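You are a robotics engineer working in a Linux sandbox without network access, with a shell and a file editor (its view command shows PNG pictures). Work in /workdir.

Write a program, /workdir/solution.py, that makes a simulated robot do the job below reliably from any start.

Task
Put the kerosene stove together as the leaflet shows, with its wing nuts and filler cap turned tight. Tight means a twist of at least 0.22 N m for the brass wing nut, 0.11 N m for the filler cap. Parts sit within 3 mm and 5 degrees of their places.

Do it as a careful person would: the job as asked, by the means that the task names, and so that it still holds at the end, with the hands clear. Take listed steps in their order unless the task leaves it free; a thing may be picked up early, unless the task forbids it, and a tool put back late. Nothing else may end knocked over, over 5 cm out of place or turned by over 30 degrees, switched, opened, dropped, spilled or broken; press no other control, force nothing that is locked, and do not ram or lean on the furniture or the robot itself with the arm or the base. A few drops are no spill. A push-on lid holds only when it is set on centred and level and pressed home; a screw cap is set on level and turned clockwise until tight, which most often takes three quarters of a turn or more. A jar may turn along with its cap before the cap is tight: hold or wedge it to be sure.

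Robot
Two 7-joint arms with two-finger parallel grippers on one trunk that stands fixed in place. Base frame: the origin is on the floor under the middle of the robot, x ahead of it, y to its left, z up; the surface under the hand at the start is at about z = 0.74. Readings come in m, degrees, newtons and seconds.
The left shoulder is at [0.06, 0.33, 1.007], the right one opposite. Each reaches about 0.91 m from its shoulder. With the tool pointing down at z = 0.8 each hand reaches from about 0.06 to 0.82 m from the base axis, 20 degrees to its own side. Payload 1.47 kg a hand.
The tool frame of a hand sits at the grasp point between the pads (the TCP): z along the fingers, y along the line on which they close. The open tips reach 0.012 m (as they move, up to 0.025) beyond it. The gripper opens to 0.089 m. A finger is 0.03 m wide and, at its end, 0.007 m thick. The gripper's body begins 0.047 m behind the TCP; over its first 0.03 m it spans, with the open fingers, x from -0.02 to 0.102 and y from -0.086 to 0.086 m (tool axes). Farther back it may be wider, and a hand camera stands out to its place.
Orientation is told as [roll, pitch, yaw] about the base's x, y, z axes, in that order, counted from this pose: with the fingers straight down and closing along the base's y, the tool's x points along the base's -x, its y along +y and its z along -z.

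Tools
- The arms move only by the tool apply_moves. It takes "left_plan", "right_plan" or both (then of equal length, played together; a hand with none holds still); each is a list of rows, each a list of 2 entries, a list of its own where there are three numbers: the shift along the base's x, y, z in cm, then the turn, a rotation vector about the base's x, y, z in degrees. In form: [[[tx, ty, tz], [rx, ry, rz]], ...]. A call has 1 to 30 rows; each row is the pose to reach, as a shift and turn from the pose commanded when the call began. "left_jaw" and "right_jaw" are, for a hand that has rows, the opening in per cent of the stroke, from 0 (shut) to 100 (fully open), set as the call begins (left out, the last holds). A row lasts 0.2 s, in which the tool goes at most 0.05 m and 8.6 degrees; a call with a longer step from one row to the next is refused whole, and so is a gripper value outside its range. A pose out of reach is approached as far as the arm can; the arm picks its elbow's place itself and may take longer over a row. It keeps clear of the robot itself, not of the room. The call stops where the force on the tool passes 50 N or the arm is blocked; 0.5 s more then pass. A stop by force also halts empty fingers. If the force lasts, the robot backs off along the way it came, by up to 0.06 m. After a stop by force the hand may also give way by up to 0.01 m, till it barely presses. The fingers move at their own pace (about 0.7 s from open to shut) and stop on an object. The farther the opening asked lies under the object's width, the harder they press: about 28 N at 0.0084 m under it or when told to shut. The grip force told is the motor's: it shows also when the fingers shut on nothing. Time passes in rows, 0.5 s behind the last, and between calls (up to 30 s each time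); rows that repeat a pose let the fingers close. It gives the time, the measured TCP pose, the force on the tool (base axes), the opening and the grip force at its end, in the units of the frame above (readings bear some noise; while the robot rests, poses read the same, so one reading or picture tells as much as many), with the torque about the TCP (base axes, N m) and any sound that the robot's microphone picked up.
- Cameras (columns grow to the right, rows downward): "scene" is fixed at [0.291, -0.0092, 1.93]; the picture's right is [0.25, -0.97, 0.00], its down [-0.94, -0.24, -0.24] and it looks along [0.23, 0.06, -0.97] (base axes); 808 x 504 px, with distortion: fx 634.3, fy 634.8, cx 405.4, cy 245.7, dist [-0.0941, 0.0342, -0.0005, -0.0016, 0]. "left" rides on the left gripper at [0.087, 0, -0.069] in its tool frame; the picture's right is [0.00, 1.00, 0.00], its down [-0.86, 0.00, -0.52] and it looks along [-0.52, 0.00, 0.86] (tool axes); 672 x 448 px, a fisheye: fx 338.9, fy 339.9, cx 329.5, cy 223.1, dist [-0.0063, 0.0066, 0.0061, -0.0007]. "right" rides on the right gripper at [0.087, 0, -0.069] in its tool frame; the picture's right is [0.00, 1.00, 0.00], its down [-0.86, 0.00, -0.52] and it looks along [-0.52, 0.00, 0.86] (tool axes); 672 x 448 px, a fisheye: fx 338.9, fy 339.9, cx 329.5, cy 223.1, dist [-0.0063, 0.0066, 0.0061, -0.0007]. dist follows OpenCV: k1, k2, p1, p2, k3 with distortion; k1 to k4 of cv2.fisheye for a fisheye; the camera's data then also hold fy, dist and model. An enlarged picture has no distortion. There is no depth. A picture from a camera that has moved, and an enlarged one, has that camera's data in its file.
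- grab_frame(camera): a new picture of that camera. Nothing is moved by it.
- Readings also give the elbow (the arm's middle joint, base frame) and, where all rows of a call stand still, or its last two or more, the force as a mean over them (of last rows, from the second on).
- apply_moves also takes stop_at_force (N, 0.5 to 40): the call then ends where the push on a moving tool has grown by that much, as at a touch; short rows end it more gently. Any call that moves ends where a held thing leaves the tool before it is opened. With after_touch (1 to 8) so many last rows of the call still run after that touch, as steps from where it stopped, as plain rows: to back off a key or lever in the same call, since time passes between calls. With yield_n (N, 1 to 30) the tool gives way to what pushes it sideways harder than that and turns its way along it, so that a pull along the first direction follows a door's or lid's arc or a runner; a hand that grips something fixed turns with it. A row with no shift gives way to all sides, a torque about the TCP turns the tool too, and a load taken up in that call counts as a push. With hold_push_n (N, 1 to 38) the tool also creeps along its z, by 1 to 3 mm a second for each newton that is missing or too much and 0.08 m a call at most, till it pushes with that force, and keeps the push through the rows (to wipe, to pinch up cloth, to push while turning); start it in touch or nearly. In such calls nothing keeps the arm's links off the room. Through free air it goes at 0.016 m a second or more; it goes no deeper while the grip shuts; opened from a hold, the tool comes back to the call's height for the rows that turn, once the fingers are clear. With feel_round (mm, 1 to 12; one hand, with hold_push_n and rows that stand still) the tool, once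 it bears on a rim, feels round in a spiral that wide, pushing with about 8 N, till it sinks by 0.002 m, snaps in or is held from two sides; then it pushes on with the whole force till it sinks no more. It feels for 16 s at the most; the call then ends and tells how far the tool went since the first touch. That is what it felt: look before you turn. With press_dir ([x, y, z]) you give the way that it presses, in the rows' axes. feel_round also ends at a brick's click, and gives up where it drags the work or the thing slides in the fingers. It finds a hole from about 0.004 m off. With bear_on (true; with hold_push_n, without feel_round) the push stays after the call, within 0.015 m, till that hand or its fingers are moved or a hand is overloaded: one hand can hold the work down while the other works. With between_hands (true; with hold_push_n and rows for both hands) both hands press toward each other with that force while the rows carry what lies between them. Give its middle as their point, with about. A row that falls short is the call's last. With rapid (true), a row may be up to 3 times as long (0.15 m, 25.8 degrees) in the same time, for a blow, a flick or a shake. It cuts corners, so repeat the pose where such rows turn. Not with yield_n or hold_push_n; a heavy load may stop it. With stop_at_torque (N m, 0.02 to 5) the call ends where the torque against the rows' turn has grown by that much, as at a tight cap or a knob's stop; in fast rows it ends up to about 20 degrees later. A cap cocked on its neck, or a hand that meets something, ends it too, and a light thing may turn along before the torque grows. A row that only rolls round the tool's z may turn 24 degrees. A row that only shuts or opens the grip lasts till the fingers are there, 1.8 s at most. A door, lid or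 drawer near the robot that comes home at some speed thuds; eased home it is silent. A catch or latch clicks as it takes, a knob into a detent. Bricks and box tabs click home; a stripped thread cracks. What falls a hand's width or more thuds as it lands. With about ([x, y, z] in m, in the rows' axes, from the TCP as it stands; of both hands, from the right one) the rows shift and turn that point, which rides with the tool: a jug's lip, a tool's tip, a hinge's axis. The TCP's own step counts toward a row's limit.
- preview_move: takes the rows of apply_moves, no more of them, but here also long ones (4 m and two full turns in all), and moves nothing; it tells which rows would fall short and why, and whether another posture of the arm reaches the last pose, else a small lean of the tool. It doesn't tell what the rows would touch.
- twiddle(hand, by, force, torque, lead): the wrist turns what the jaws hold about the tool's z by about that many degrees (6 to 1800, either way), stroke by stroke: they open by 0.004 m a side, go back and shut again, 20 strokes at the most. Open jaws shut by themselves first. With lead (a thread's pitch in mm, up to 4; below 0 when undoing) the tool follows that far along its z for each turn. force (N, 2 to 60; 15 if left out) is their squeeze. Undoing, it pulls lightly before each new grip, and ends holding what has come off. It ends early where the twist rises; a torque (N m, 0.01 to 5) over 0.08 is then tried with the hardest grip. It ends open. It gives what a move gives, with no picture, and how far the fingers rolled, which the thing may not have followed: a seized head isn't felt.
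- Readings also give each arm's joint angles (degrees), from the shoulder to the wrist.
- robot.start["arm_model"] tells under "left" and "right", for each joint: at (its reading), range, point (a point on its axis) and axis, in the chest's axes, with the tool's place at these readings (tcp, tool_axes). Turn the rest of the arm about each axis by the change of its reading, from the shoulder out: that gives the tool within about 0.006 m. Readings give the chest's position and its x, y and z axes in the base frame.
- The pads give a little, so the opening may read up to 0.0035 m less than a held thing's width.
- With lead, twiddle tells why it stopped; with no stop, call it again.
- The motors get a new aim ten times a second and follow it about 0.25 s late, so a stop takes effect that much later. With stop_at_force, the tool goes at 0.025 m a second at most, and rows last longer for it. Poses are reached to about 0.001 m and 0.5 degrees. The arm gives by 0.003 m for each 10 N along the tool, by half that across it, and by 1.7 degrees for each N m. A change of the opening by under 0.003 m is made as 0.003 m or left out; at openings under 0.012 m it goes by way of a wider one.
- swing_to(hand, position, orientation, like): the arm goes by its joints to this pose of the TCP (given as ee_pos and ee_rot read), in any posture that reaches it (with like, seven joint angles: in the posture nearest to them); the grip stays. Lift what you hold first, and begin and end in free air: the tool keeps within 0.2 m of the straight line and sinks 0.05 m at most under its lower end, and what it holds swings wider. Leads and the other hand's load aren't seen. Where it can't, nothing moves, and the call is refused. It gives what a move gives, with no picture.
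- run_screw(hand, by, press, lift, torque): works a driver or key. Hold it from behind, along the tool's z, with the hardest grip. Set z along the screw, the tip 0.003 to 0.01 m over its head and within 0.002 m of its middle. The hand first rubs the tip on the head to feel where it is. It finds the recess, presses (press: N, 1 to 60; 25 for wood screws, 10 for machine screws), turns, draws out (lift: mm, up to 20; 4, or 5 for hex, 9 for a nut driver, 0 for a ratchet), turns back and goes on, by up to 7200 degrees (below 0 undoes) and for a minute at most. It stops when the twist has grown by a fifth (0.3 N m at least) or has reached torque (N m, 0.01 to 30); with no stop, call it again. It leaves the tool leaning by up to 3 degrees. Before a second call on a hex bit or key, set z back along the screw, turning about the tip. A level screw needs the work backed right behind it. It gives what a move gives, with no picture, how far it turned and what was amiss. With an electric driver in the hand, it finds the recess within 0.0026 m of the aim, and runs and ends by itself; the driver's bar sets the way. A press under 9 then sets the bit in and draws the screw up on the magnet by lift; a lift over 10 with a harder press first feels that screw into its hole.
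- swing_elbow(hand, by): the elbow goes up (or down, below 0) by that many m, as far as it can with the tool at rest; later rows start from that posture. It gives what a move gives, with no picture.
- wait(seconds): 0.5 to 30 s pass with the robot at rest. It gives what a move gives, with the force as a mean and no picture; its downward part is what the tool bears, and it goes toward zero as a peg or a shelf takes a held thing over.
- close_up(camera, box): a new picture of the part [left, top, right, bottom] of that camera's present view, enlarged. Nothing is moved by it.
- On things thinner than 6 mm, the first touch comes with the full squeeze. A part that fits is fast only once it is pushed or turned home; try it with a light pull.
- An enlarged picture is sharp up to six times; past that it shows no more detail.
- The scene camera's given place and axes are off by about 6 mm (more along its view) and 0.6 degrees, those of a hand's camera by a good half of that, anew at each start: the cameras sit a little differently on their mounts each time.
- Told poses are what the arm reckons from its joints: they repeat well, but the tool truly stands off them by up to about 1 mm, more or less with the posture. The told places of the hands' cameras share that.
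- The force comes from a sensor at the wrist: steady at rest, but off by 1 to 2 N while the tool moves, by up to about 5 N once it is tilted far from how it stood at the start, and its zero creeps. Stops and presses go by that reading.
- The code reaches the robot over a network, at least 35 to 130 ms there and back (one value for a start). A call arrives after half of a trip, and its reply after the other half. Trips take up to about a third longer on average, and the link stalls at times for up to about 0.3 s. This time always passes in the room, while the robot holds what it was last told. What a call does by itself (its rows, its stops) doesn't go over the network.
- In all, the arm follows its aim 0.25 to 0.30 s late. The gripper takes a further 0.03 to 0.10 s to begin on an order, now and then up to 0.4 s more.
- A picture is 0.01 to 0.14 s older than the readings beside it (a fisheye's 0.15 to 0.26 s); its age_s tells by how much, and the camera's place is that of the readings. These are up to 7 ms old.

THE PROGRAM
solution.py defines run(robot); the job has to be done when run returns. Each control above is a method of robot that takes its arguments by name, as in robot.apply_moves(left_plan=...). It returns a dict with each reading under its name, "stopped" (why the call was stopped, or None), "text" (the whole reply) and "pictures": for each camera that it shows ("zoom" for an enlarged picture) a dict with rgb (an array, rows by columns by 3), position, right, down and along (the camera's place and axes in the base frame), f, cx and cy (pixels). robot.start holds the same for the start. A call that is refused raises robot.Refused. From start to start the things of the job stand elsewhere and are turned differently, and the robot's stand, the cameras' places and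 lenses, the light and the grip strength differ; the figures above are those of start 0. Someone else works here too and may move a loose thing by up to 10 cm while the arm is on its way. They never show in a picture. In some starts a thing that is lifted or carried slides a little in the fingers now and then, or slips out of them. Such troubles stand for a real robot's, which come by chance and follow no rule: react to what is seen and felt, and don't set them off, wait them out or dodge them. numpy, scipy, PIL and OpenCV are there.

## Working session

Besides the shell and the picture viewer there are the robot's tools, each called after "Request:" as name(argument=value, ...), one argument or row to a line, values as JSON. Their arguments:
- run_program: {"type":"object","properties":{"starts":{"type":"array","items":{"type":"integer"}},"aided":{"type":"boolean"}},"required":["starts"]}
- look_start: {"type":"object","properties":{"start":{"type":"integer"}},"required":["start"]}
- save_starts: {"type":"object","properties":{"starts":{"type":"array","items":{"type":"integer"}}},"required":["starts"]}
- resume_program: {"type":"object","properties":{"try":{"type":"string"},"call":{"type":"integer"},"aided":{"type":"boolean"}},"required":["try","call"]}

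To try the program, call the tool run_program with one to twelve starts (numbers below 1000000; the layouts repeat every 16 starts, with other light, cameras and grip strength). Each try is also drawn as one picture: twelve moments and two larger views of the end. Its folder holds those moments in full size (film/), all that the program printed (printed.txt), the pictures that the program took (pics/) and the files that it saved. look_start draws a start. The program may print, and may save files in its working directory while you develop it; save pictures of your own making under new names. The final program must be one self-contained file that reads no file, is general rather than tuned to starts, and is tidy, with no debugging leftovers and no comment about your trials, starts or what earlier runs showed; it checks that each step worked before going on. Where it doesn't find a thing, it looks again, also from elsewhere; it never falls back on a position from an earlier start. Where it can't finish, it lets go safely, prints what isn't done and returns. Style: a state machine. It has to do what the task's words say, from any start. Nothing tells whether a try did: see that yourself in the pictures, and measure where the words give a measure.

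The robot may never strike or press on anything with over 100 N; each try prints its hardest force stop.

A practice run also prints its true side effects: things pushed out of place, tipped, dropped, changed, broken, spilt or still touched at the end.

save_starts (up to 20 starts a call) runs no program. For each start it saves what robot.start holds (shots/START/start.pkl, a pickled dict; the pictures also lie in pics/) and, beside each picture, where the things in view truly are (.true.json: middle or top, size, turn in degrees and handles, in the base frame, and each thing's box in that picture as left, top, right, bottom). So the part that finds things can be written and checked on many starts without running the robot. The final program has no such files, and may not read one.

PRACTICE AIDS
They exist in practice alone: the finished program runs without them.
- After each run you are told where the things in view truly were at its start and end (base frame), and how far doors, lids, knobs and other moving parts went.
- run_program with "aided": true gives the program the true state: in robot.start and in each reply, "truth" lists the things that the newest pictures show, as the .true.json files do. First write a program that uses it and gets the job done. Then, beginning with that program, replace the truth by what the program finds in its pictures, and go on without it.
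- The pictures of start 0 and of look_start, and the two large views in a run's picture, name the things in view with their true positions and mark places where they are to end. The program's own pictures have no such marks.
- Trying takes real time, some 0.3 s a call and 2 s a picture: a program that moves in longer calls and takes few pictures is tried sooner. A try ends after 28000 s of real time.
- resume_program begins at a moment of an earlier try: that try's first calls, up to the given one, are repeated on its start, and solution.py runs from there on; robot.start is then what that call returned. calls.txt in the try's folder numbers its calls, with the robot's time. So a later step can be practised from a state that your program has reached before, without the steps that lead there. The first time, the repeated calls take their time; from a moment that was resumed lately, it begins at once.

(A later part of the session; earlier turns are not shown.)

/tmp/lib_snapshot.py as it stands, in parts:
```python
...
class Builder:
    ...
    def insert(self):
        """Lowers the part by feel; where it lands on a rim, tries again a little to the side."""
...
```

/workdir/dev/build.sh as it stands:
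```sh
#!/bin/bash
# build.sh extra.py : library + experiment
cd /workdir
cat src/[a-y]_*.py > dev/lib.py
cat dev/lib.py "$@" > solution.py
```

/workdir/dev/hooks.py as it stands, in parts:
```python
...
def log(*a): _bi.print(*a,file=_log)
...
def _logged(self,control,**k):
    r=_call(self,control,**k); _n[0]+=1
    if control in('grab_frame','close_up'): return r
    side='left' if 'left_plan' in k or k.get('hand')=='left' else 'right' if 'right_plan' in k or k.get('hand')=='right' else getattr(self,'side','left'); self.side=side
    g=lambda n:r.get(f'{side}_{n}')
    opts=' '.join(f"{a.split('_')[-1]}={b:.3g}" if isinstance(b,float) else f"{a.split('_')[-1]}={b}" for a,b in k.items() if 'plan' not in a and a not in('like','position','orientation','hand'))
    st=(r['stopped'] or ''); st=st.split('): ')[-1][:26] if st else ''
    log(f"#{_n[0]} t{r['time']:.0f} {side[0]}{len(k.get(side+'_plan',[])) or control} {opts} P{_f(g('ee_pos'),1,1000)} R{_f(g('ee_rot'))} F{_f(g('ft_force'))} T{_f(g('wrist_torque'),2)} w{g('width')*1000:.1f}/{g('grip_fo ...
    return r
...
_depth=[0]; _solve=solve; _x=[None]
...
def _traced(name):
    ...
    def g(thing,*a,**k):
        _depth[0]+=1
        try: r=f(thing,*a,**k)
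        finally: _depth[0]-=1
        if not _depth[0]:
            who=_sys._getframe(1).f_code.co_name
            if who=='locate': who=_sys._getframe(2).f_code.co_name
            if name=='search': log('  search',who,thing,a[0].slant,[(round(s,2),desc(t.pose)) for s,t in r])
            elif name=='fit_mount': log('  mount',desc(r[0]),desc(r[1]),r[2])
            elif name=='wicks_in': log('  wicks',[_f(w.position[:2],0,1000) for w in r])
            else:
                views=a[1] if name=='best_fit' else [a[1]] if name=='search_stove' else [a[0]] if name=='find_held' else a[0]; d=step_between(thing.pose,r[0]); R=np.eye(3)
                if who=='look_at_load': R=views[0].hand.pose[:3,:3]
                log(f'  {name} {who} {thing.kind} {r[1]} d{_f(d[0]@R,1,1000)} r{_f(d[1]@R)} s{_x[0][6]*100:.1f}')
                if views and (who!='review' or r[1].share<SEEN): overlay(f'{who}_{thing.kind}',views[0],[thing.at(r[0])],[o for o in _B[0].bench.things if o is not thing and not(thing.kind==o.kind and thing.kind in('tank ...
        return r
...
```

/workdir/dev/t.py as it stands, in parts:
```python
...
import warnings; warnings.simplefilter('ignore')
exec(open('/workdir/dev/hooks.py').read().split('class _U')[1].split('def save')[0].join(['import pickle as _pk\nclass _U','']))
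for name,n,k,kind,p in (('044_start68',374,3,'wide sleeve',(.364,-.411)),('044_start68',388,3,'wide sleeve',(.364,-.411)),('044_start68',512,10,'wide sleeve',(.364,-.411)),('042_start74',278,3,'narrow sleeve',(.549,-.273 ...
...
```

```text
truly, at the end (base frame, m): stove tank middle [0.558, 0.047, 0.845], turned -87.0 degrees; stove wick middle [0.56, 0.014, 0.891], turned -88.0 degrees; stove wick middle [0.502, 0.369, 0.778], turned -91.0 degrees; stove wick middle [0.502, 0.337, 0.778], turned -91.0 degrees; stove wick middle [0.501, 0.305, 0.778], turned -91.0 degrees; stove wick middle [0.5, 0.273, 0.778], turned -91.0 degrees; stove wick middle [0.499, 0.241, 0.778], turned -91.0 degrees; fuel dipstick middle [0.424, 0.472, 0.746], turned -138.0 degrees; narrow flame sleeve middle [0.773, -0.458, 0.774], turned 50.0 degrees; flame spreader middle [0.593, -0.445, 0.754], turned -96.0 degrees; wide flame sleeve middle [0.515, -0.323, 0.779], turned 160.0 degrees; stove chimney middle [0.506, -0.178, 0.782], turned -90.0 degrees; stove top plate middle [0.698, 0.352, 0.746], turned 163.0 degrees; pan ring middle [0.705, -0.215, 0.76], turned -80.0 degrees; brass wing nut middle [0.428, 0.177, 0.749], turned 95.0 degrees; brass wing nut middle [0.42, 0.253, 0.749], turned -120.0 degrees
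Traceback (most recent call last):
  File "solution.py", line 2462, in run
    Builder(robot).run()
    ~~~~~~~~~~~~~~~~~~^^
  File "solution.py", line 1919, in run
    state = getattr(self, state.value)()
  File "solution.py", line 2522, in g
    r=f(self); e=self.errand
  File "solution.py", line 2212, in aim
    self.look_at_guide(seat, view)
    ~~~~~~~~~~~~~~~~~~^^^^^^^^^^^^
  File "solution.py", line 2238, in look_at_guide
    pose, match = find_exactly(guide, view, self.bench.others(guide))
                  ~~~~~~~~~~~~^^^^^^^^^^^^^^^^^^^^^^^^^^^^^^^^^^^^^^^
  File "solution.py", line 2547, in g
    if views and (who!='review' or r[1].share<SEEN): overlay(f'{who}_{thing.kind}',views[0],[thing.at(r[0])],[o for o in _B[0].bench.things if o is not thing and not(thing.kind==o.kind and thing.kind in('tank','rack','plate')) and not(thing.shape is not SHAPES[thing.kind] and o in _B[0].bench.holders)])
                                                                                   ~~~~~^^^
TypeError: 'View' object is not subscriptable

start 104: the program crashed; ended at 171 s after 65 calls; force stops 0; side effects: stove wick is still touched; picture: runs/048_start104/film.png
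truly, at the start (base frame, m): stove tank middle [0.505, 0.015, 0.845], turned -89.0 degrees; stove wick middle [0.376, 0.421, 0.778], turned -81.0 degrees; stove wick middle [0.381, 0.39, 0.778], turned -81.0 degrees; stove wick middle [0.385, 0.358, 0.778], turned -81.0 degrees; stove wick middle [0.39, 0.327, 0.778], turned -81.0 degrees; stove wick middle [0.395, 0.295, 0.778], turned -81.0 degrees; stove wick middle [0.4, 0.263, 0.778], turned -81.0 degrees; fuel dipstick middle [0.332, 0.453, 0.746], turned 117.0 degrees; narrow flame sleeve middle [0.397, -0.494, 0.774], turned -129.0 degrees; flame spreader middle [0.617, -0.436, 0.754], turned -27.0 degrees; wide flame sleeve middle [0.408, -0.353, 0.779], turned -80.0 degrees; stove chimney middle [0.386, -0.186, 0.782], turned -89.0 degrees; stove top plate middle [0.617, 0.37, 0.746], turned -119.0 degrees; pan ring middle [0.594, -0.24, 0.76], turned -98.0 degrees; brass wing nut middle [0.342, -0.086, 0.749], turned -64.0 degrees; brass wing nut middle [0.314, 0.25, 0.749], turned 94.0 degrees
truly, at the end (base frame, m): stove tank middle [0.505, 0.015, 0.845], turned -89.0 degrees; stove wick middle [0.505, -0.02, 0.893], turned 91.0 degrees; stove wick middle [0.381, 0.39, 0.778], turned -81.0 degrees; stove wick middle [0.385, 0.358, 0.778], turned -81.0 degrees; stove wick middle [0.39, 0.327, 0.778], turned -81.0 degrees; stove wick middle [0.395, 0.295, 0.778], turned -81.0 degrees; stove wick middle [0.4, 0.263, 0.778], turned -81.0 degrees; fuel dipstick middle [0.332, 0.453, 0.746], turned 117.0 degrees; narrow flame sleeve middle [0.397, -0.494, 0.774], turned -129.0 degrees; flame spreader middle [0.617, -0.436, 0.754], turned -27.0 degrees; wide flame sleeve middle [0.408, -0.353, 0.779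], turned -80.0 degrees; stove chimney middle [0.386, -0.186, 0.782], turned -89.0 degrees; stove top plate middle [0.617, 0.37, 0.746], turned -119.0 degrees; pan ring middle [0.594, -0.24, 0.76], turned -98.0 degrees; brass wing nut middle [0.342, -0.086, 0.749], turned -64.0 degrees; brass wing nut middle [0.314, 0.25, 0.749], turned 94.0 degrees
Traceback (most recent call last):
  File "solution.py", line 2462, in run
    Builder(robot).run()
    ~~~~~~~~~~~~~~~~~~^^
  File "solution.py", line 1919, in run
    state = getattr(self, state.value)()
  File "solution.py", line 2522, in g
    r=f(self); e=self.errand
  File "solution.py", line 2212, in aim
    self.look_at_guide(seat, view)
    ~~~~~~~~~~~~~~~~~~^^^^^^^^^^^^
  File "solution.py", line 2238, in look_at_guide
    pose, match = find_exactly(guide, view, self.bench.others(guide))
                  ~~~~~~~~~~~~^^^^^^^^^^^^^^^^^^^^^^^^^^^^^^^^^^^^^^^
  File "solution.py", line 2547, in g
    if views and (who!='review' or r[1].share<SEEN): overlay(f'{who}_{thing.kind}',views[0],[thing.at(r[0])],[o for o in _B[0].bench.things if o is not thing and not(thing.kind==o.kind and thing.kind in('tank','rack','plate')) and not(thing.shape is not SHAPES[thing.kind] and o in _B[0].bench.holders)])
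                                                                                   ~~~~~^^^
TypeError: 'View' object is not subscriptable

start 105: the program crashed; ended at 168 s after 64 calls; force stops 0; side effects: stove wick is still touched; picture: runs/048_start105/film.png
truly, at the start (base frame, m): stove tank middle [0.575, 0.2, 0.845], turned -90.0 degrees; stove wick middle [0.405, 0.577, 0.778], turned -86.0 degrees; stove wick middle [0.408, 0.545, 0.778], turned -86.0 degrees; stove wick middle [0.41, 0.513, 0.778], turned -86.0 degrees; stove wick middle [0.412, 0.481, 0.778], turned -86.0 degrees; stove wick middle [0.414, 0.449, 0.778], turned -86.0 degrees; stove wick middle [0.416, 0.417, 0.778], turned -86.0 degrees; fuel dipstick middle [0.477, 0.528, 0.746], turned 81.0 degrees; narrow flame sleeve middle [0.517, -0.27, 0.774], turned 130.0 degrees; flame spreader middle [0.645, -0.268, 0.754], turned 37.0 degrees; wide flame sleeve middle [0.398, -0.212, 0.779], turned 161.0 degrees; stove chimney middle [0.457, -0.006, 0.782], turned -85.0 degrees; stove top plate middle [0.68, 0.49, 0.746], turned -25.0 degrees; pan ring middle [0.65, -0.073, 0.76], turned -80.0 degrees; brass wing nut middle [0.419, 0.255, 0.749], turned 142.0 degrees; brass wing nut middle [0.498, -0.201, 0.749], turned 154.0 degrees
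truly, at the end (base frame, m): stove tank middle [0.575, 0.2, 0.845], turned -90.0 degrees; stove wick middle [0.575, 0.167, 0.892], turned -90.0 degrees; stove wick middle [0.408, 0.545, 0.778], turned -86.0 degrees; stove wick middle [0.41, 0.513, 0.778], turned -86.0 degrees; stove wick middle [0.412, 0.481, 0.778], turned -86.0 degrees; stove wick middle [0.414, 0.449, 0.778], turned -86.0 degrees; stove wick middle [0.416, 0.417, 0.778], turned -86.0 degrees; fuel dipstick middle [0.477, 0.528, 0.746], turned 81.0 degrees; narrow flame sleeve middle [0.517, -0.27, 0.774], turned 130.0 degrees; flame spreader middle [0.645, -0.268, 0.754], turned 37.0 degrees; wide flame sleeve middle [0.398, -0.212, 0.779], turned 161.0 degrees; stove chimney middle [0.457, -0.006, 0.782], turned -85.0 degrees; stove top plate middle [0.68, 0.49, 0.746], turned -25.0 degrees; pan ring middle [0.65, -0.073, 0.76], turned -80.0 degrees; brass wing nut middle [0.419, 0.255, 0.749], turned 142.0 degrees; brass wing nut middle [0.498, -0.201, 0.749], turned 154.0 degrees
Traceback (most recent call last):
  File "solution.py", line 2462, in run
    Builder(robot).run()
    ~~~~~~~~~~~~~~~~~~^^
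  File "solution.py", line 1919, in run
    state = getattr(self, state.value)()
  File "solution.py", line 2522, in g
    r=f(self); e=self.errand
  File "solution.py", line 2212, in aim
    self.look_at_guide(seat, view)
    ~~~~~~~~~~~~~~~~~~^^^^^^^^^^^^
  File "solution.py", line 2238, in look_at_guide
    pose, match = find_exactly(guide, view, self.bench.others(guide))
                  ~~~~~~~~~~~~^^^^^^^^^^^^^^^^^^^^^^^^^^^^^^^^^^^^^^^
  File "solution.py", line 2547, in g
    if views and (who!='review' or r[1].share<SEEN): overlay(f'{who}_{thing.kind}',views[0],[thing.at(r[0])],[o for o in _B[0].bench.things if o is not thing and not(thing.kind==o.kind and thing.kind in('tank','rack','plate')) and not(thing.shape is not SHAPES[thing.kind] and o in _B[0].bench.holders)])
                                                                                   ~~~~~^^^
TypeError: 'View' object is not subscriptable

start 106: the program crashed; ended at 183 s after 67 calls; force stops 0; side effects: stove wick is still touched; picture: runs/048_start106/film.png
truly, at the start (base frame, m): stove tank middle [0.564, 0.117, 0.845], turned -97.0 degrees; stove wick middle [0.361, 0.513, 0.778], turned -85.0 degrees; stove wick middle [0.364, 0.481, 0.778], turned -85.0 degrees; stove wick middle [0.367, 0.449, 0.778], turned -85.0 degrees; stove wick middle [0.369, 0.417, 0.778], turned -85.0 degrees; stove wick middle [0.372, 0.385, 0.778], turned -85.0 degrees; stove wick middle [0.374, 0.353, 0.778], turned -85.0 degrees; fuel dipstick middle [0.318, -0.029, 0.746], turned -74.0 degrees; narrow flame sleeve middle [0.593, -0.286, 0.774], turned 74.0 degrees; flame spreader middle [0.447, -0.374, 0.754], turned 18.0 degrees; wide flame sleeve middle [0.386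, -0.228, 0.779], turned 103.0 degrees; stove chimney middle [0.408, -0.094, 0.782], turned -178.0 degrees; stove top plate middle [0.595, 0.439, 0.746], turned 95.0 degrees; pan ring middle [0.602, -0.127, 0.76], turned -85.0 degrees; brass wing nut middle [0.36, 0.247, 0.749], turned -164.0 degrees; brass wing nut middle [0.356, 0.197, 0.749], turned -23.0 degrees
truly, at the end (base frame, m): stove tank middle [0.564, 0.117, 0.845], turned -97.0 degrees; stove wick middle [0.56, 0.084, 0.893], turned -97.0 degrees; stove wick middle [0.364, 0.481, 0.778], turned -85.0 degrees; stove wick middle [0.367, 0.449, 0.778], turned -85.0 degrees; stove wick middle [0.369, 0.417, 0.778], turned -85.0 degrees; stove wick middle [0.372, 0.385, 0.778], turned -85.0 degrees; stove wick middle [0.374, 0.353, 0.778], turned -85.0 degrees; fuel dipstick middle [0.318, -0.029, 0.746], turned -74.0 degrees; narrow flame sleeve middle [0.593, -0.286, 0.774], turned 74.0 degrees; flame spreader middle [0.447, -0.374, 0.754], turned 18.0 degrees; wide flame sleeve middle [0.386, -0.228, 0.779], turned 103.0 degrees; stove chimney middle [0.408, -0.094, 0.782], turned -178.0 degrees; stove top plate middle [0.595, 0.439, 0.746], turned 95.0 degrees; pan ring middle [0.602, -0.127, 0.76], turned -85.0 degrees; brass wing nut middle [0.36, 0.247, 0.749], turned -164.0 degrees; brass wing nut middle [0.356, 0.197, 0.749], turned -23.0 degrees
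Traceback (most recent call last):
  File "solution.py", line 2462, in run
    Builder(robot).run()
    ~~~~~~~~~~~~~~~~~~^^
  File "solution.py", line 1919, in run
    state = getattr(self, state.value)()
  File "solution.py", line 2522, in g
    r=f(self); e=self.errand
  File "solution.py", line 2212, in aim
    self.look_at_guide(seat, view)
    ~~~~~~~~~~~~~~~~~~^^^^^^^^^^^^
  File "solution.py", line 2238, in look_at_guide
    pose, match = find_exactly(guide, view, self.bench.others(guide))
                  ~~~~~~~~~~~~^^^^^^^^^^^^^^^^^^^^^^^^^^^^^^^^^^^^^^^
  File "solution.py", line 2547, in g
    if views and (who!='review' or r[1].share<SEEN): overlay(f'{who}_{thing.kind}',views[0],[thing.at(r[0])],[o for o in _B[0].bench.things if o is not thing and not(thing.kind==o.kind and thing.kind in('tank','rack','plate')) and not(thing.shape is not SHAPES[thing.kind] and o in _B[0].bench.holders)])
                                                                                   ~~~~~^^^
TypeError: 'View' object is not subscriptable

start 107: the program crashed; ended at 404 s after 167 calls; force stops 0; side effects: stove wick is still touched; picture: runs/048_start107/film.png
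truly, at the start (base frame, m): stove tank middle [0.714, 0.162, 0.845], turned -89.0 degrees; stove wick middle [0.561, 0.54, 0.778], turned -94.0 degrees; stove wick middle [0.559, 0.508, 0.778], turned -94.0 degrees; stove wick middle [0.557, 0.476, 0.778], turned -94.0 degrees; stove wick middle [0.554, 0.444, 0.778], turned -94.0 degrees; stove wick middle [0.552, 0.413, 0.778], turned -94.0 degrees; stove wick middle [0.55, 0.381, 0.778], turned -94.0 degrees; fuel dipstick middle [0.513, 0.387, 0.746], turned -9.0 degrees; narrow flame sleeve middle [0.635, -0.354, 0.774], turned -13.0 degrees; flame spreader middle [0.773, -0.327, 0.754], turned -127.0 degrees; wide flame sleeve middle [0.589, -0.206, 0.779], turned -80.0 degrees; stove chimney middle [0.619, -0.06, 0.782], turned -93.0 degrees; stove top plate middle [0.755, 0.42, 0.746], turned -90.0 degrees; pan ring middle [0.814, -0.156, 0.76], turned -93.0 degrees; brass wing nut middle [0.682, 0.583, 0.749], turned -80.0 degrees; brass wing nut middle [0.559, 0.249, 0.749], turned 36.0 degrees
truly, at the end (base frame, m): stove tank middle [0.605, 0.168, 0.845], turned -88.0 degrees; stove wick middle [0.606, 0.135, 0.892], turned -98.0 degrees; stove wick middle [0.559, 0.508, 0.778], turned -94.0 degrees; stove wick middle [0.557, 0.476, 0.778], turned -94.0 degrees; stove wick middle [0.554, 0.444, 0.778], turned -94.0 degrees; stove wick middle [0.552, 0.413, 0.778], turned -94.0 degrees; stove wick middle [0.55, 0.381, 0.778], turned -94.0 degrees; fuel dipstick middle [0.513, 0.387, 0.746], turned -9.0 degrees; narrow flame sleeve middle [0.635, -0.354, 0.774], turned -13.0 degrees; flame spreader middle [0.773, -0.327, 0.754], turned -127.0 degrees; wide flame sleeve middle [0.589, -0.206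, 0.779], turned -80.0 degrees; stove chimney middle [0.619, -0.06, 0.782], turned -93.0 degrees; stove top plate middle [0.755, 0.42, 0.746], turned -90.0 degrees; pan ring middle [0.814, -0.156, 0.76], turned -93.0 degrees; brass wing nut middle [0.682, 0.583, 0.749], turned -80.0 degrees; brass wing nut middle [0.69, -0.266, 0.749], turned 90.0 degrees
#68 Setback: the fingers didn't close on the cap as they should.
#72 The cap stands elsewhere now.
Traceback (most recent call last):
  File "solution.py", line 2462, in run
    Builder(robot).run()
    ~~~~~~~~~~~~~~~~~~^^
  File "solution.py", line 1919, in run
    state = getattr(self, state.value)()
  File "solution.py", line 2522, in g
    r=f(self); e=self.errand
  File "solution.py", line 2212, in aim
    self.look_at_guide(seat, view)
    ~~~~~~~~~~~~~~~~~~^^^^^^^^^^^^
  File "solution.py", line 2238, in look_at_guide
    pose, match = find_exactly(guide, view, self.bench.others(guide))
                  ~~~~~~~~~~~~^^^^^^^^^^^^^^^^^^^^^^^^^^^^^^^^^^^^^^^
  File "solution.py", line 2547, in g
    if views and (who!='review' or r[1].share<SEEN): overlay(f'{who}_{thing.kind}',views[0],[thing.at(r[0])],[o for o in _B[0].bench.things if o is not thing and not(thing.kind==o.kind and thing.kind in('tank','rack','plate')) and not(thing.shape is not SHAPES[thing.kind] and o in _B[0].bench.holders)])
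                                                                                   ~~~~~^^^
TypeError: 'View' object is not subscriptable

start 108: the program crashed; ended at 170 s after 65 calls; force stops 0; side effects: stove wick is still touched; picture: runs/048_start108/film.png
truly, at the start (base frame, m): stove tank middle [0.544, 0.228, 0.845], turned -83.0 degrees; stove wick middle [0.373, 0.568, 0.778], turned -89.0 degrees; stove wick middle [0.373, 0.536, 0.778], turned -89.0 degrees; stove wick middle [0.374, 0.504, 0.778], turned -89.0 degrees; stove wick middle [0.374, 0.472, 0.778], turned -89.0 degrees; stove wick middle [0.374, 0.44, 0.778], turned -89.0 degrees; stove wick middle [0.375, 0.408, 0.778], turned -89.0 degrees; fuel dipstick middle [0.37, 0.65, 0.746], turned 61.0 degrees; narrow flame sleeve middle [0.487, -0.241, 0.774], turned -174.0 degrees; flame spreader middle [0.673, -0.234, 0.754], turned 25.0 degrees; wide flame sleeve middle [0.392, -0.136, 0.779], turned -112.0 degrees; stove chimney middle [0.386, 0.014, 0.782], turned -97.0 degrees; stove top plate middle [0.581, 0.501, 0.746], turned 93.0 degrees; pan ring middle [0.6, -0.036, 0.76], turned 102.0 degrees; brass wing nut middle [0.387, 0.212, 0.749], turned -109.0 degrees; brass wing nut middle [0.429, 0.556, 0.749], turned -87.0 degrees
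truly, at the end (base frame, m): stove tank middle [0.544, 0.228, 0.845], turned -83.0 degrees; stove wick middle [0.571, 0.248, 0.892], turned -143.0 degrees; stove wick middle [0.373, 0.536, 0.778], turned -89.0 degrees; stove wick middle [0.374, 0.504, 0.778], turned -89.0 degrees; stove wick middle [0.374, 0.472, 0.778], turned -89.0 degrees; stove wick middle [0.374, 0.44, 0.778], turned -89.0 degrees; stove wick middle [0.375, 0.408, 0.778], turned -89.0 degrees; fuel dipstick middle [0.37, 0.65, 0.746], turned 61.0 degrees; narrow flame sleeve middle [0.487, -0.241, 0.774], turned -174.0 degrees; flame spreader middle [0.673, -0.234, 0.754], turned 25.0 degrees; wide flame sleeve middle [0.392, -0.136, 0.779], turned -112.0 degrees; stove chimney middle [0.386, 0.014, 0.782], turned -97.0 degrees; stove top plate middle [0.581, 0.501, 0.746], turned 93.0 degrees; pan ring middle [0.6, -0.036, 0.76], turned 102.0 degrees; brass wing nut middle [0.387, 0.212, 0.749], turned -109.0 degrees; brass wing nut middle [0.429, 0.556, 0.749], turned -87.0 degrees
Traceback (most recent call last):
  File "solution.py", line 2462, in run
    Builder(robot).run()
    ~~~~~~~~~~~~~~~~~~^^
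  File "solution.py", line 1919, in run
    state = getattr(self, state.value)()
  File "solution.py", line 2522, in g
    r=f(self); e=self.errand
  File "solution.py", line 2212, in aim
    self.look_at_guide(seat, view)
    ~~~~~~~~~~~~~~~~~~^^^^^^^^^^^^
  File "solution.py", line 2238, in look_at_guide
    pose, match = find_exactly(guide, view, self.bench.others(guide))
                  ~~~~~~~~~~~~^^^^^^^^^^^^^^^^^^^^^^^^^^^^^^^^^^^^^^^
  File "solution.py", line 2547, in g
    if views and (who!='review' or r[1].share<SEEN): overlay(f'{who}_{thing.kind}',views[0],[thing.at(r[0])],[o for o in _B[0].bench.things if o is not thing and not(thing.kind==o.kind and thing.kind in('tank','rack','plate')) and not(thing.shape is not SHAPES[thing.kind] and o in _B[0].bench.holders)])
                                                                                   ~~~~~^^^
TypeError: 'View' object is not subscriptable

start 109: the program crashed; ended at 246 s after 92 calls; force stops 0; side effects: stove wick is still touched; picture: runs/048_start109/film.png
truly, at the start (base frame, m): stove tank middle [0.575, 0.05, 0.845], turned -90.0 degrees; stove wick middle [0.442, 0.409, 0.778], turned -95.0 degrees; stove wick middle [0.439, 0.377, 0.778], turned -95.0 degrees; stove wick middle [0.437, 0.345, 0.778], turned -95.0 degrees; stove wick middle [0.434, 0.313, 0.778], turned -95.0 degrees; stove wick middle [0.431, 0.282, 0.778], turned -95.0 degrees; stove wick middle [0.428, 0.25, 0.778], turned -95.0 degrees; fuel dipstick middle [0.375, 0.341, 0.746], turned -1.0 degrees; narrow flame sleeve middle [0.61, -0.355, 0.774], turned -68.0 degrees; flame spreader middle [0.635, -0.485, 0.754], turned 152.0 degrees; wide flame sleeve middle [0.429,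 -0.325, 0.779], turned -57.0 degrees; stove chimney middle [0.454, -0.149, 0.782], turned -95.0 degrees; stove top plate middle [0.626, 0.346, 0.746], turned -98.0 degrees; pan ring middle [0.665, -0.178, 0.76], turned -88.0 degrees; brass wing nut middle [0.427, 0.153, 0.749], turned 93.0 degrees; brass wing nut middle [0.426, 0.11, 0.749], turned 170.0 degrees
truly, at the end (base frame, m): stove tank middle [0.571, 0.059, 0.845], turned -87.0 degrees; stove wick middle [0.572, 0.024, 0.893], turned -57.0 degrees; stove wick middle [0.439, 0.377, 0.778], turned -95.0 degrees; stove wick middle [0.437, 0.345, 0.778], turned -95.0 degrees; stove wick middle [0.434, 0.313, 0.778], turned -95.0 degrees; stove wick middle [0.431, 0.282, 0.778], turned -95.0 degrees; stove wick middle [0.428, 0.25, 0.778], turned -95.0 degrees; fuel dipstick middle [0.375, 0.341, 0.746], turned -1.0 degrees; narrow flame sleeve middle [0.61, -0.355, 0.774], turned -68.0 degrees; flame spreader middle [0.635, -0.485, 0.754], turned 152.0 degrees; wide flame sleeve middle [0.429, -0.325, 0.779], turned -57.0 degrees; stove chimney middle [0.454, -0.149, 0.782], turned -95.0 degrees; stove top plate middle [0.626, 0.346, 0.746], turned -98.0 degrees; pan ring middle [0.665, -0.178, 0.76], turned -88.0 degrees; brass wing nut middle [0.427, 0.153, 0.749], turned 93.0 degrees; brass wing nut middle [0.544, -0.279, 0.749], turned -30.0 degrees
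Traceback (most recent call last):
  File "solution.py", line 2462, in run
    Builder(robot).run()
    ~~~~~~~~~~~~~~~~~~^^
  File "solution.py", line 1919, in run
    state = getattr(self, state.value)()
  File "solution.py", line 2522, in g
    r=f(self); e=self.errand
  File "solution.py", line 2212, in aim
    self.look_at_guide(seat, view)
    ~~~~~~~~~~~~~~~~~~^^^^^^^^^^^^
  File "solution.py", line 2238, in look_at_guide
    pose, match = find_exactly(guide, view, self.bench.others(guide))
                  ~~~~~~~~~~~~^^^^^^^^^^^^^^^^^^^^^^^^^^^^^^^^^^^^^^^
  File "solution.py", line 2547, in g
    if views and (who!='review' or r[1].share<SEEN): overlay(f'{who}_{thing.kind}',views[0],[thing.at(r[0])],[o for o in _B[0].bench.things if o is not thing and not(thing.kind==o.kind and thing.kind in('tank','rack','plate')) and not(thing.shape is not SHAPES[thing.kind] and o in _B[0].bench.holders)])
                                                                                   ~~~~~^^^
TypeError: 'View' object is not subscriptable

start 110: the program crashed; ended at 259 s after 95 calls; force stops 0; side effects: stove wick is still touched; picture: runs/048_start110/film.png
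truly, at the start (base frame, m): stove tank middle [0.653, 0.205, 0.845], turned -92.0 degrees; stove wick middle [0.411, 0.544, 0.778], turned -93.0 degrees; stove wick middle [0.409, 0.512, 0.778], turned -93.0 degrees; stove wick middle [0.408, 0.48, 0.778], turned -93.0 degrees; stove wick middle [0.406, 0.448, 0.778], turned -93.0 degrees; stove wick middle [0.405, 0.416, 0.778], turned -93.0 degrees; stove wick middle [0.403, 0.384, 0.778], turned -93.0 degrees; fuel dipstick middle [0.387, 0.653, 0.746], turned -76.0 degrees; narrow flame sleeve middle [0.557, -0.304, 0.774], turned -110.0 degrees; flame spreader middle [0.669, -0.261, 0.754], turned 165.0 degrees; wide flame sleeve middle [0.48, -0.134, 0.779], turned 87.0 degrees; stove chimney middle [0.434, 0.031, 0.782], turned -94.0 degrees; stove top plate middle [0.606, 0.599, 0.746], turned 174.0 degrees; pan ring middle [0.651, -0.026, 0.76], turned -93.0 degrees; brass wing nut middle [0.697, 0.365, 0.749], turned 173.0 degrees; brass wing nut middle [0.451, 0.18, 0.749], turned 140.0 degrees
truly, at the end (base frame, m): stove tank middle [0.612, 0.217, 0.845], turned -93.0 degrees; stove wick middle [0.609, 0.181, 0.892], turned 87.0 degrees; stove wick middle [0.409, 0.512, 0.778], turned -93.0 degrees; stove wick middle [0.408, 0.48, 0.778], turned -93.0 degrees; stove wick middle [0.406, 0.448, 0.778], turned -93.0 degrees; stove wick middle [0.405, 0.416, 0.778], turned -93.0 degrees; stove wick middle [0.403, 0.384, 0.778], turned -93.0 degrees; fuel dipstick middle [0.387, 0.653, 0.746], turned -76.0 degrees; narrow flame sleeve middle [0.557, -0.304, 0.774], turned -110.0 degrees; flame spreader middle [0.669, -0.261, 0.754], turned 165.0 degrees; wide flame sleeve middle [0.48, -0.134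, 0.779], turned 87.0 degrees; stove chimney middle [0.434, 0.031, 0.782], turned -94.0 degrees; stove top plate middle [0.606, 0.599, 0.746], turned 174.0 degrees; pan ring middle [0.651, -0.026, 0.76], turned -93.0 degrees; brass wing nut middle [0.697, 0.365, 0.749], turned 173.0 degrees; brass wing nut middle [0.451, 0.18, 0.749], turned 140.0 degrees
Traceback (most recent call last):
  File "solution.py", line 2462, in run
    Builder(robot).run()
    ~~~~~~~~~~~~~~~~~~^^
  File "solution.py", line 1919, in run
    state = getattr(self, state.value)()
  File "solution.py", line 2522, in g
    r=f(self); e=self.errand
  File "solution.py", line 2212, in aim
    self.look_at_guide(seat, view)
    ~~~~~~~~~~~~~~~~~~^^^^^^^^^^^^
  File "solution.py", line 2238, in look_at_guide
    pose, match = find_exactly(guide, view, self.bench.others(guide))
                  ~~~~~~~~~~~~^^^^^^^^^^^^^^^^^^^^^^^^^^^^^^^^^^^^^^^
  File "solution.py", line 2547, in g
    if views and (who!='review' or r[1].share<SEEN): overlay(f'{who}_{thing.kind}',views[0],[thing.at(r[0])],[o for o in _B[0].bench.things if o is not thing and not(thing.kind==o.kind and thing.kind in('tank','rack','plate')) and not(thing.shape is not SHAPES[thing.kind] and o in _B[0].bench.holders)])
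                                                                                   ~~~~~^^^
TypeError: 'View' object is not subscriptable

start 111: the program crashed; ended at 165 s after 64 calls; force stops 0; side effects: stove wick is still touched; picture: runs/048_start111/film.png
truly, at the start (base frame, m): stove tank middle [0.555, 0.1, 0.845], turned -94.0 degrees; stove wick middle [0.375, 0.454, 0.778], turned -90.0 degrees; stove wick middle [0.375, 0.422, 0.778], turned -90.0 degrees; stove wick middle [0.375, 0.39, 0.778], turned -90.0 degrees; stove wick middle [0.375, 0.358, 0.778], turned -90.0 degrees; stove wick middle [0.375, 0.326, 0.778], turned -90.0 degrees; stove wick middle [0.374, 0.294, 0.778], turned -90.0 degrees; fuel dipstick middle [0.318, 0.053, 0.746], turned -107.0 degrees; narrow flame sleeve middle [0.542, -0.413, 0.774], turned 172.0 degrees; flame spreader middle [0.427, -0.222, 0.754], turned 98.0 degrees; wide flame sleeve middle [0.42, -0.347, 0.779], turned -128.0 degrees; stove chimney middle [0.403, -0.1, 0.782], turned -90.0 degrees; stove top plate middle [0.579, 0.407, 0.746], turned -68.0 degrees; pan ring middle [0.594, -0.148, 0.76], turned -92.0 degrees; brass wing nut middle [0.36, 0.183, 0.749], turned -176.0 degrees; brass wing nut middle [0.312, 0.343, 0.749], turned 98.0 degrees
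truly, at the end (base frame, m): stove tank middle [0.555, 0.1, 0.845], turned -94.0 degrees; stove wick middle [0.553, 0.066, 0.892], turned -94.0 degrees; stove wick middle [0.375, 0.422, 0.778], turned -90.0 degrees; stove wick middle [0.375, 0.39, 0.778], turned -90.0 degrees; stove wick middle [0.375, 0.358, 0.778], turned -90.0 degrees; stove wick middle [0.375, 0.326, 0.778], turned -90.0 degrees; stove wick middle [0.374, 0.294, 0.778], turned -90.0 degrees; fuel dipstick middle [0.318, 0.053, 0.746], turned -107.0 degrees; narrow flame sleeve middle [0.542, -0.413, 0.774], turned 172.0 degrees; flame spreader middle [0.427, -0.222, 0.754], turned 98.0 degrees; wide flame sleeve middle [0.42, -0.347, 0.779], turned -128.0 degrees; stove chimney middle [0.403, -0.1, 0.782], turned -90.0 degrees; stove top plate middle [0.579, 0.407, 0.746], turned -68.0 degrees; pan ring middle [0.594, -0.148, 0.76], turned -92.0 degrees; brass wing nut middle [0.36, 0.183, 0.749], turned -176.0 degrees; brass wing nut middle [0.312, 0.343, 0.749], turned 98.0 degrees
Traceback (most recent call last):
  File "solution.py", line 2462, in run
    Builder(robot).run()
    ~~~~~~~~~~~~~~~~~~^^
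  File "solution.py", line 1919, in run
    state = getattr(self, state.value)()
  File "solution.py", line 2522, in g
    r=f(self); e=self.errand
  File "solution.py", line 2212, in aim
    self.look_at_guide(seat, view)
    ~~~~~~~~~~~~~~~~~~^^^^^^^^^^^^
  File "solution.py", line 2238, in look_at_guide
    pose, match = find_exactly(guide, view, self.bench.others(guide))
                  ~~~~~~~~~~~~^^^^^^^^^^^^^^^^^^^^^^^^^^^^^^^^^^^^^^^
  File "solution.py", line 2547, in g
    if views and (who!='review' or r[1].share<SEEN): overlay(f'{who}_{thing.kind}',views[0],[thing.at(r[0])],[o for o in _B[0].bench.things if o is not thing and not(thing.kind==o.kind and thing.kind in('tank','rack','plate')) and not(thing.shape is not SHAPES[thing.kind] and o in _B[0].bench.holders)])
                                                                                   ~~~~~^^^
TypeError: 'View' object is not subscriptable
```

```bash
cd /workdir && rm -rf runs/048_* && python - <<'EOF'
import sys; sys.path.insert(0,'/workdir/dev'); from ed import *
H='dev/hooks.py'
sub(H,"if name=='find_held' else a[0]","if name in('find_held','find_exactly') else a[0]")
sub(H,'''        if not _depth[0]:
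            who=''','''        if _depth[0]: return r
        try:
            who=''')
sub(H,'''        return r
    globals()[name]=g''','''        except Exception as x: log('HOOK ERROR',name,repr(x))
        return r
    globals()[name]=g''')
EOF
dev/build.sh dev/hooks.py; tail -22 dev/hooks.py | cut -c1-120; grep -c . /tmp/mock.txt; grep -i "fail\|Trouble\|Error" /tmp/mock.txt | cut -c1-300; grep -c FAIL /tmp/mockf.txt; grep -o "^[0-9]* \|[a-z]*[0-9]*:[^|]*FAIL" /tmp/mockf.txt | tr '\n' ' '
```

```text
def _traced(name):
    f=globals()[name]
    def g(thing,*a,**k):
        _depth[0]+=1
        try: r=f(thing,*a,**k)
        finally: _depth[0]-=1
        if _depth[0]: return r
        try:
            who=_sys._getframe(1).f_code.co_name
            if who=='locate': who=_sys._getframe(2).f_code.co_name
            if name=='search': log('  search',who,thing,a[0].slant,[(round(s,2),desc(t.pose)) for s,t in r])
            elif name=='fit_mount': log('  mount',desc(r[0]),desc(r[1]),r[2])
            elif name=='wicks_in': log('  wicks',[_f(w.position[:2],0,1000) for w in r])
            else:
                views=a[1] if name=='best_fit' else [a[1]] if name=='search_stove' else [a[0]] if name in('find_held','f
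                if who=='look_at_load': R=views[0].hand.pose[:3,:3]
                log(f'  {name} {who} {thing.kind} {r[1]} d{_f(d[0]@R,1,1000)} r{_f(d[1]@R)} s{_x[0][6]*100:.1f}')
                if views and (who!='review' or r[1].share<SEEN): overlay(f'{who}_{thing.kind}',views[0],[thing.at(r[0])]
        except Exception as x: log('HOOK ERROR',name,repr(x))
        return r
    globals()[name]=g
for _s in ('fit','best_fit','fit_at_rest','find_exactly','find_askew','find_near','find_lie','find_held','search_stove',
17
5
0  1  nut120: FAIL 2  nut94: FAIL 3  4  5  nut94: FAIL 6  7  nut94: FAIL 8  nut94: FAIL 9  10  11  
```

Request:
run_program(
  starts=[98,95],
)

```text
start 98: the program ran to its end; ended at 1277 s after 691 calls; force stops 0; side effects: none; picture: runs/049_start98/film.png
truly, at the start (base frame, m): stove tank middle [0.638, 0.077, 0.845], turned 178.0 degrees; stove wick middle [0.441, 0.343, 0.778], turned -89.0 degrees; stove wick middle [0.441, 0.311, 0.778], turned -89.0 degrees; stove wick middle [0.442, 0.279, 0.778], turned -89.0 degrees; stove wick middle [0.443, 0.247, 0.778], turned -89.0 degrees; stove wick middle [0.443, 0.215, 0.778], turned -89.0 degrees; stove wick middle [0.444, 0.183, 0.778], turned -89.0 degrees; fuel dipstick middle [0.36, 0.344, 0.745], turned 79.0 degrees; narrow flame sleeve middle [0.561, -0.472, 0.774], turned 175.0 degrees; flame spreader middle [0.66, -0.419, 0.754], turned 173.0 degrees; wide flame sleeve middle [0.469, -0.335, 0.779], turned 19.0 degrees; stove chimney middle [0.42, -0.188, 0.782], turned 166.0 degrees; stove top plate middle [0.71, 0.405, 0.746], turned -116.0 degrees; pan ring middle [0.651, -0.25, 0.76], turned 6.0 degrees; brass wing nut middle [0.409,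 0.017, 0.749], turned 39.0 degrees; brass wing nut middle [0.483, 0.007, 0.749], turned -67.0 degrees
truly, at the end (base frame, m): stove tank middle [0.617, 0.108, 0.845], turned -176.0 degrees; stove wick middle [0.651, 0.111, 0.83], turned -178.0 degrees; stove wick middle [0.632, 0.138, 0.83], turned 73.0 degrees; stove wick middle [0.598, 0.136, 0.83], turned -71.0 degrees; fuel dipstick middle [0.539, 0.055, 0.825], turned 123.0 degrees; flame spreader middle [0.617, 0.108, 0.912], turned -78.0 degrees; wide flame sleeve middle [0.616, 0.108, 0.877], turned 10.0 degrees; stove chimney middle [0.617, 0.108, 0.88], turned -159.0 degrees; stove top plate middle [0.617, 0.108, 0.936], turned -55.0 degrees; pan ring middle [0.609, 0.111, 0.946], turned 167.0 degrees; brass wing nut middle [0.53, 0.149, 0.942], turned 136.0 degrees; brass wing nut middle [0.624, 0.012, 0.942], turned -102.0 degrees; brass wing nut middle [0.696, 0.162, 0.942], turned -163.0 degrees; filler cap middle [0.61, 0.201, 0.811], turned -37.0 degrees
#691 The stove is put together.

start 95: the program ran to its end; ended at 1459 s after 729 calls; force stops 0; side effects: none; picture: runs/049_start95/film.png
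truly, at the start (base frame, m): stove tank middle [0.555, 0.1, 0.845], turned -94.0 degrees; stove wick middle [0.375, 0.454, 0.778], turned -90.0 degrees; stove wick middle [0.375, 0.422, 0.778], turned -90.0 degrees; stove wick middle [0.375, 0.39, 0.778], turned -90.0 degrees; stove wick middle [0.375, 0.358, 0.778], turned -90.0 degrees; stove wick middle [0.375, 0.326, 0.778], turned -90.0 degrees; stove wick middle [0.374, 0.294, 0.778], turned -90.0 degrees; fuel dipstick middle [0.318, 0.053, 0.746], turned -107.0 degrees; narrow flame sleeve middle [0.542, -0.413, 0.774], turned 172.0 degrees; flame spreader middle [0.427, -0.222, 0.754], turned 98.0 degrees; wide flame sleeve middle [0.42, -0.347, 0.779], turned -128.0 degrees; stove chimney middle [0.403, -0.1, 0.782], turned -90.0 degrees; stove top plate middle [0.579, 0.407, 0.746], turned -68.0 degrees; pan ring middle [0.594, -0.148, 0.76], turned -92.0 degrees; brass wing nut middle [0.36, 0.183, 0.749], turned -176.0 degrees; brass wing nut middle [0.312, 0.343, 0.749], turned 98.0 degrees
truly, at the end (base frame, m): stove tank middle [0.555, 0.099, 0.845], turned -94.0 degrees; stove wick middle [0.583, 0.081, 0.83], turned -155.0 degrees; stove wick middle [0.585, 0.114, 0.83], turned -155.0 degrees; stove wick middle [0.557, 0.133, 0.83], turned 86.0 degrees; stove wick middle [0.526, 0.118, 0.83], turned 140.0 degrees; fuel dipstick middle [0.596, 0.014, 0.825], turned 175.0 degrees; narrow flame sleeve middle [0.554, 0.099, 0.872], turned 79.0 degrees; flame spreader middle [0.555, 0.099, 0.912], turned 64.0 degrees; wide flame sleeve middle [0.555, 0.099, 0.877], turned -176.0 degrees; stove chimney middle [0.555, 0.099, 0.88], turned 85.0 degrees; stove top plate middle [0.556, 0.1, 0.936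], turned 146.0 degrees; pan ring middle [0.563, 0.095, 0.946], turned -40.0 degrees; brass wing nut middle [0.512, 0.185, 0.942], turned -81.0 degrees; brass wing nut middle [0.501, 0.02, 0.942], turned 38.0 degrees; brass wing nut middle [0.651, 0.093, 0.942], turned -175.0 degrees; filler cap middle [0.462, 0.105, 0.811], turned -82.0 degrees
#729 The stove is put together.
```

```bash
cd /workdir && for d in runs/049_*; do [ -d $d/kept ] || cp -al $d/pics $d/kept; done; grep -c "HOOK ERROR" runs/049_*/log.txt; pgrep -af "mock" ; grep -c . /tmp/mock.txt /tmp/mockf.txt; grep -i "fail\|Trouble\|Error" /tmp/mock.txt | cut -c1-300; sed -i 's/fit look_at_guide/(?:fit|find_exactly) look_at_guide/' dev/ins.py; cat dev/ins.py
```

```text
runs/049_start95/log.txt:0
runs/049_start98/log.txt:0
/tmp/mock.txt:32
/tmp/mockf.txt:16
70 wick:l1.1 wick:l1.1 wick:l1.0 wick:l1.0 wick:l1.0 wick:l1.0 FAIL no hand can bring the dipstick to its place cap:r0.3(r75) narr:r2.4/10° spre:r2.9/10° wide:l2.8 NOROUTE chim:l1.5 [nut:r2.4 by 108] [nut:r1.1 by 240] [plat:l1.8>8° by 110] plat:l0.9/20°>17° nut:l2.7(l220) nut:l1.1(l220) nut:r0.9(l22
# every insertion of a kind: what the looks gave, pecks, and force and torque change at the end
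import glob,re,sys,os,numpy as np
kind=sys.argv[1]
V=lambda l,k:np.array(re.search(rf' {k}(-?\d\S+)',l)[1].split(','),float)
for d in sys.argv[2:]:
    if not os.path.exists(d+'/log.txt'): continue
    L=open(d+'/log.txt').read().splitlines(); st=''; er=''; 
    for l in L:
        if l.startswith('  errand'): er=l[9:]
        if l.startswith('=='):
            new=l.split()[1]
            if st=='insert' and re.match(kind,er) and ' seat' in er and rows:
                n=sum(1 for r in rows if re.search(r' [lr][5-9] force',r) )
                ups=[r for r in rows if 'force=' not in r]
                print(os.path.basename(d)[:3]+d[-3:].replace('t','_'),rows[0].split()[0],er[:6],' '.join(looks),'| n',len(ups)//2+1,'dP',(V(rows[-1],'P')-V(rows[0],'P')).round(1),'dF',(V(rows[-1],'F')-V(ups[-1],'F')).round(1)[2],'dT',np.linalg.norm(V(rows[-1],'T')-V(ups[-1],'T')).round(2),new if new!='release' else '')
            st=new
            if st=='aim': looks=[]
            rows=[]
        elif l.startswith('#'): rows.append(l)
        elif st=='aim' and (m:=re.match(r'\s+\S+ look_at_(\w)\w+ .*M(\S+) d(\S+) r(\S+)',l)):
            looks.append(f"{m[1]}{m[2].replace('0.','.')}"+(f"{m[3]}/{m[4]}" if m[1]=='l' else ','.join(m[3].split(',')[:2])+('/'+m[4].split(',')[2] if m[1]=='s' else '')))
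```

```bash
cd /workdir && sed -n 1,40p dev/mock.py | cut -c1-220; grep "^6 \|^70 " /tmp/mock.txt | cut -c1-200; grep -c NOROUTE /tmp/mock.txt; ls -d runs/*start70
```

```text
# offline planning bench: ideal arms
import sys, pickle, json, time, os
sys.path.insert(0,'/workdir/dev')
from lib import *
np.set_printoptions(precision=3,suppress=True,linewidth=170)
class Fake:
    class Refused(Exception): pass
    def __init__(s,start): s.start=start
def put(b,a,pose,w=None):
    a.aim=pose; b.link.readings[a.side+'_ee_pos']=pose[:3,3]; b.link.readings[a.side+'_ee_rot']=tool_angles(pose)
    if w is not None: b.link.readings[a.side+'_width']=w
def layout(s):
    b=Builder(Fake(pickle.load(open(f'/workdir/shots/0/start.pkl','rb')))); B=b.bench
    B.things=[Thing(k,SHAPES[k],p) for k,p in pickle.load(open(f'/workdir/dev/layout{s}.pk','rb'))]
    if not B.all('wick'): B.things+=[Thing('wick',SHAPES['wick'],B.all('rack')[0].pose@frame(np.array(h)*MM)) for h in RACK_HOLES]
    for w in B.all('wick'): B.holders[w]=B.all('rack')[0]
    for a in b.arms: put(b,a,a.rest_pose)
    B.stake_out(footprint(*B.things))
    return b
def route(B,a,goal,w): return B.route(a,np.array([a.aim,goal]),lambda p:B.clearance(p,w,B.obstacles(a),a.load))
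def play(b,name):
    B=b.bench; out=[]; cpu=0; n=0
    while b.seats and n<40:
        seat=b.seats[0]; t0=time.time(); n+=1
        try: e=b.planner.fetch_tank_near() or b.planner.next_errand(seat)
        except Trouble as t:
            out.append(f'FAIL {t}'); b.seats.pop(0)
            if 'tank' in str(t): break
            [B.forget(x) for x in B.loose(seat.kind)[:1]]; continue
        a,th=e.arm,e.thing; t1=time.time()-t0
        for o in b.arms:
            if o is not a: put(b,o,o.rest_pose)
        h=shifted(th.pose@e.grip.pose,z=e.grip.lift); r1=route(B,a,h,e.grip.opening); put(b,a,h,e.grip.width)
        a.load=Load(th,inverse(e.grip.pose),e.grip); h2=shifted(e.goal@e.grip.pose,z=e.seat.hover*MM); r2=route(B,a,h2,e.grip.width) if not e.grip.draws else 1; a.load=None
        put(b,a,h2,e.grip.release); d=length(e.goal[:2,3]-th.position[:2]); B.put(th,e.goal); B.holders.pop(th,None)
        tilt=180-lean(h)
        o=f"{th.kind[:4]}:{a.side[0]}{e.effort:.1f}"+(f"/{tilt:.0f}°" if tilt>2 else '')+(f">{180-lean(h2):.0f}°" if abs(180-lean(h2)-tilt)>2 else '')+('' if r1 is not None and r2 is not None else ' NOROUTE')+(f' cpu{t1:
        if e.seat is ON_THE_TABLE: o=f'[{o} by {d*1000:.0f}]'
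        else:
            B.holders[th]=B.tank; b.seats.pop(0)
6 wick:l0.9 wick:l1.0 wick:l1.0 wick:l1.0 wick:l1.0 wick:l1.1 dips:r11.1/25°>59° cap:r0.3(r75) narr:r2.5/10° spre:r3.1/20° wide:l2.8 NOROUTE chim:l1.5 [nut:r0.7 cpu5 by 155] [nut:r2.8 cpu8 by 195] [pl
70 wick:l1.1 wick:l1.1 wick:l1.0 wick:l1.0 wick:l1.0 wick:l1.0 FAIL no hand can bring the dipstick to its place cap:r0.3(r75) narr:r2.4/10° spre:r2.9/10° wide:l2.8 NOROUTE chim:l1.5 [nut:r2.4 by 108] 
15
runs/042_start70
runs/043_start70
```

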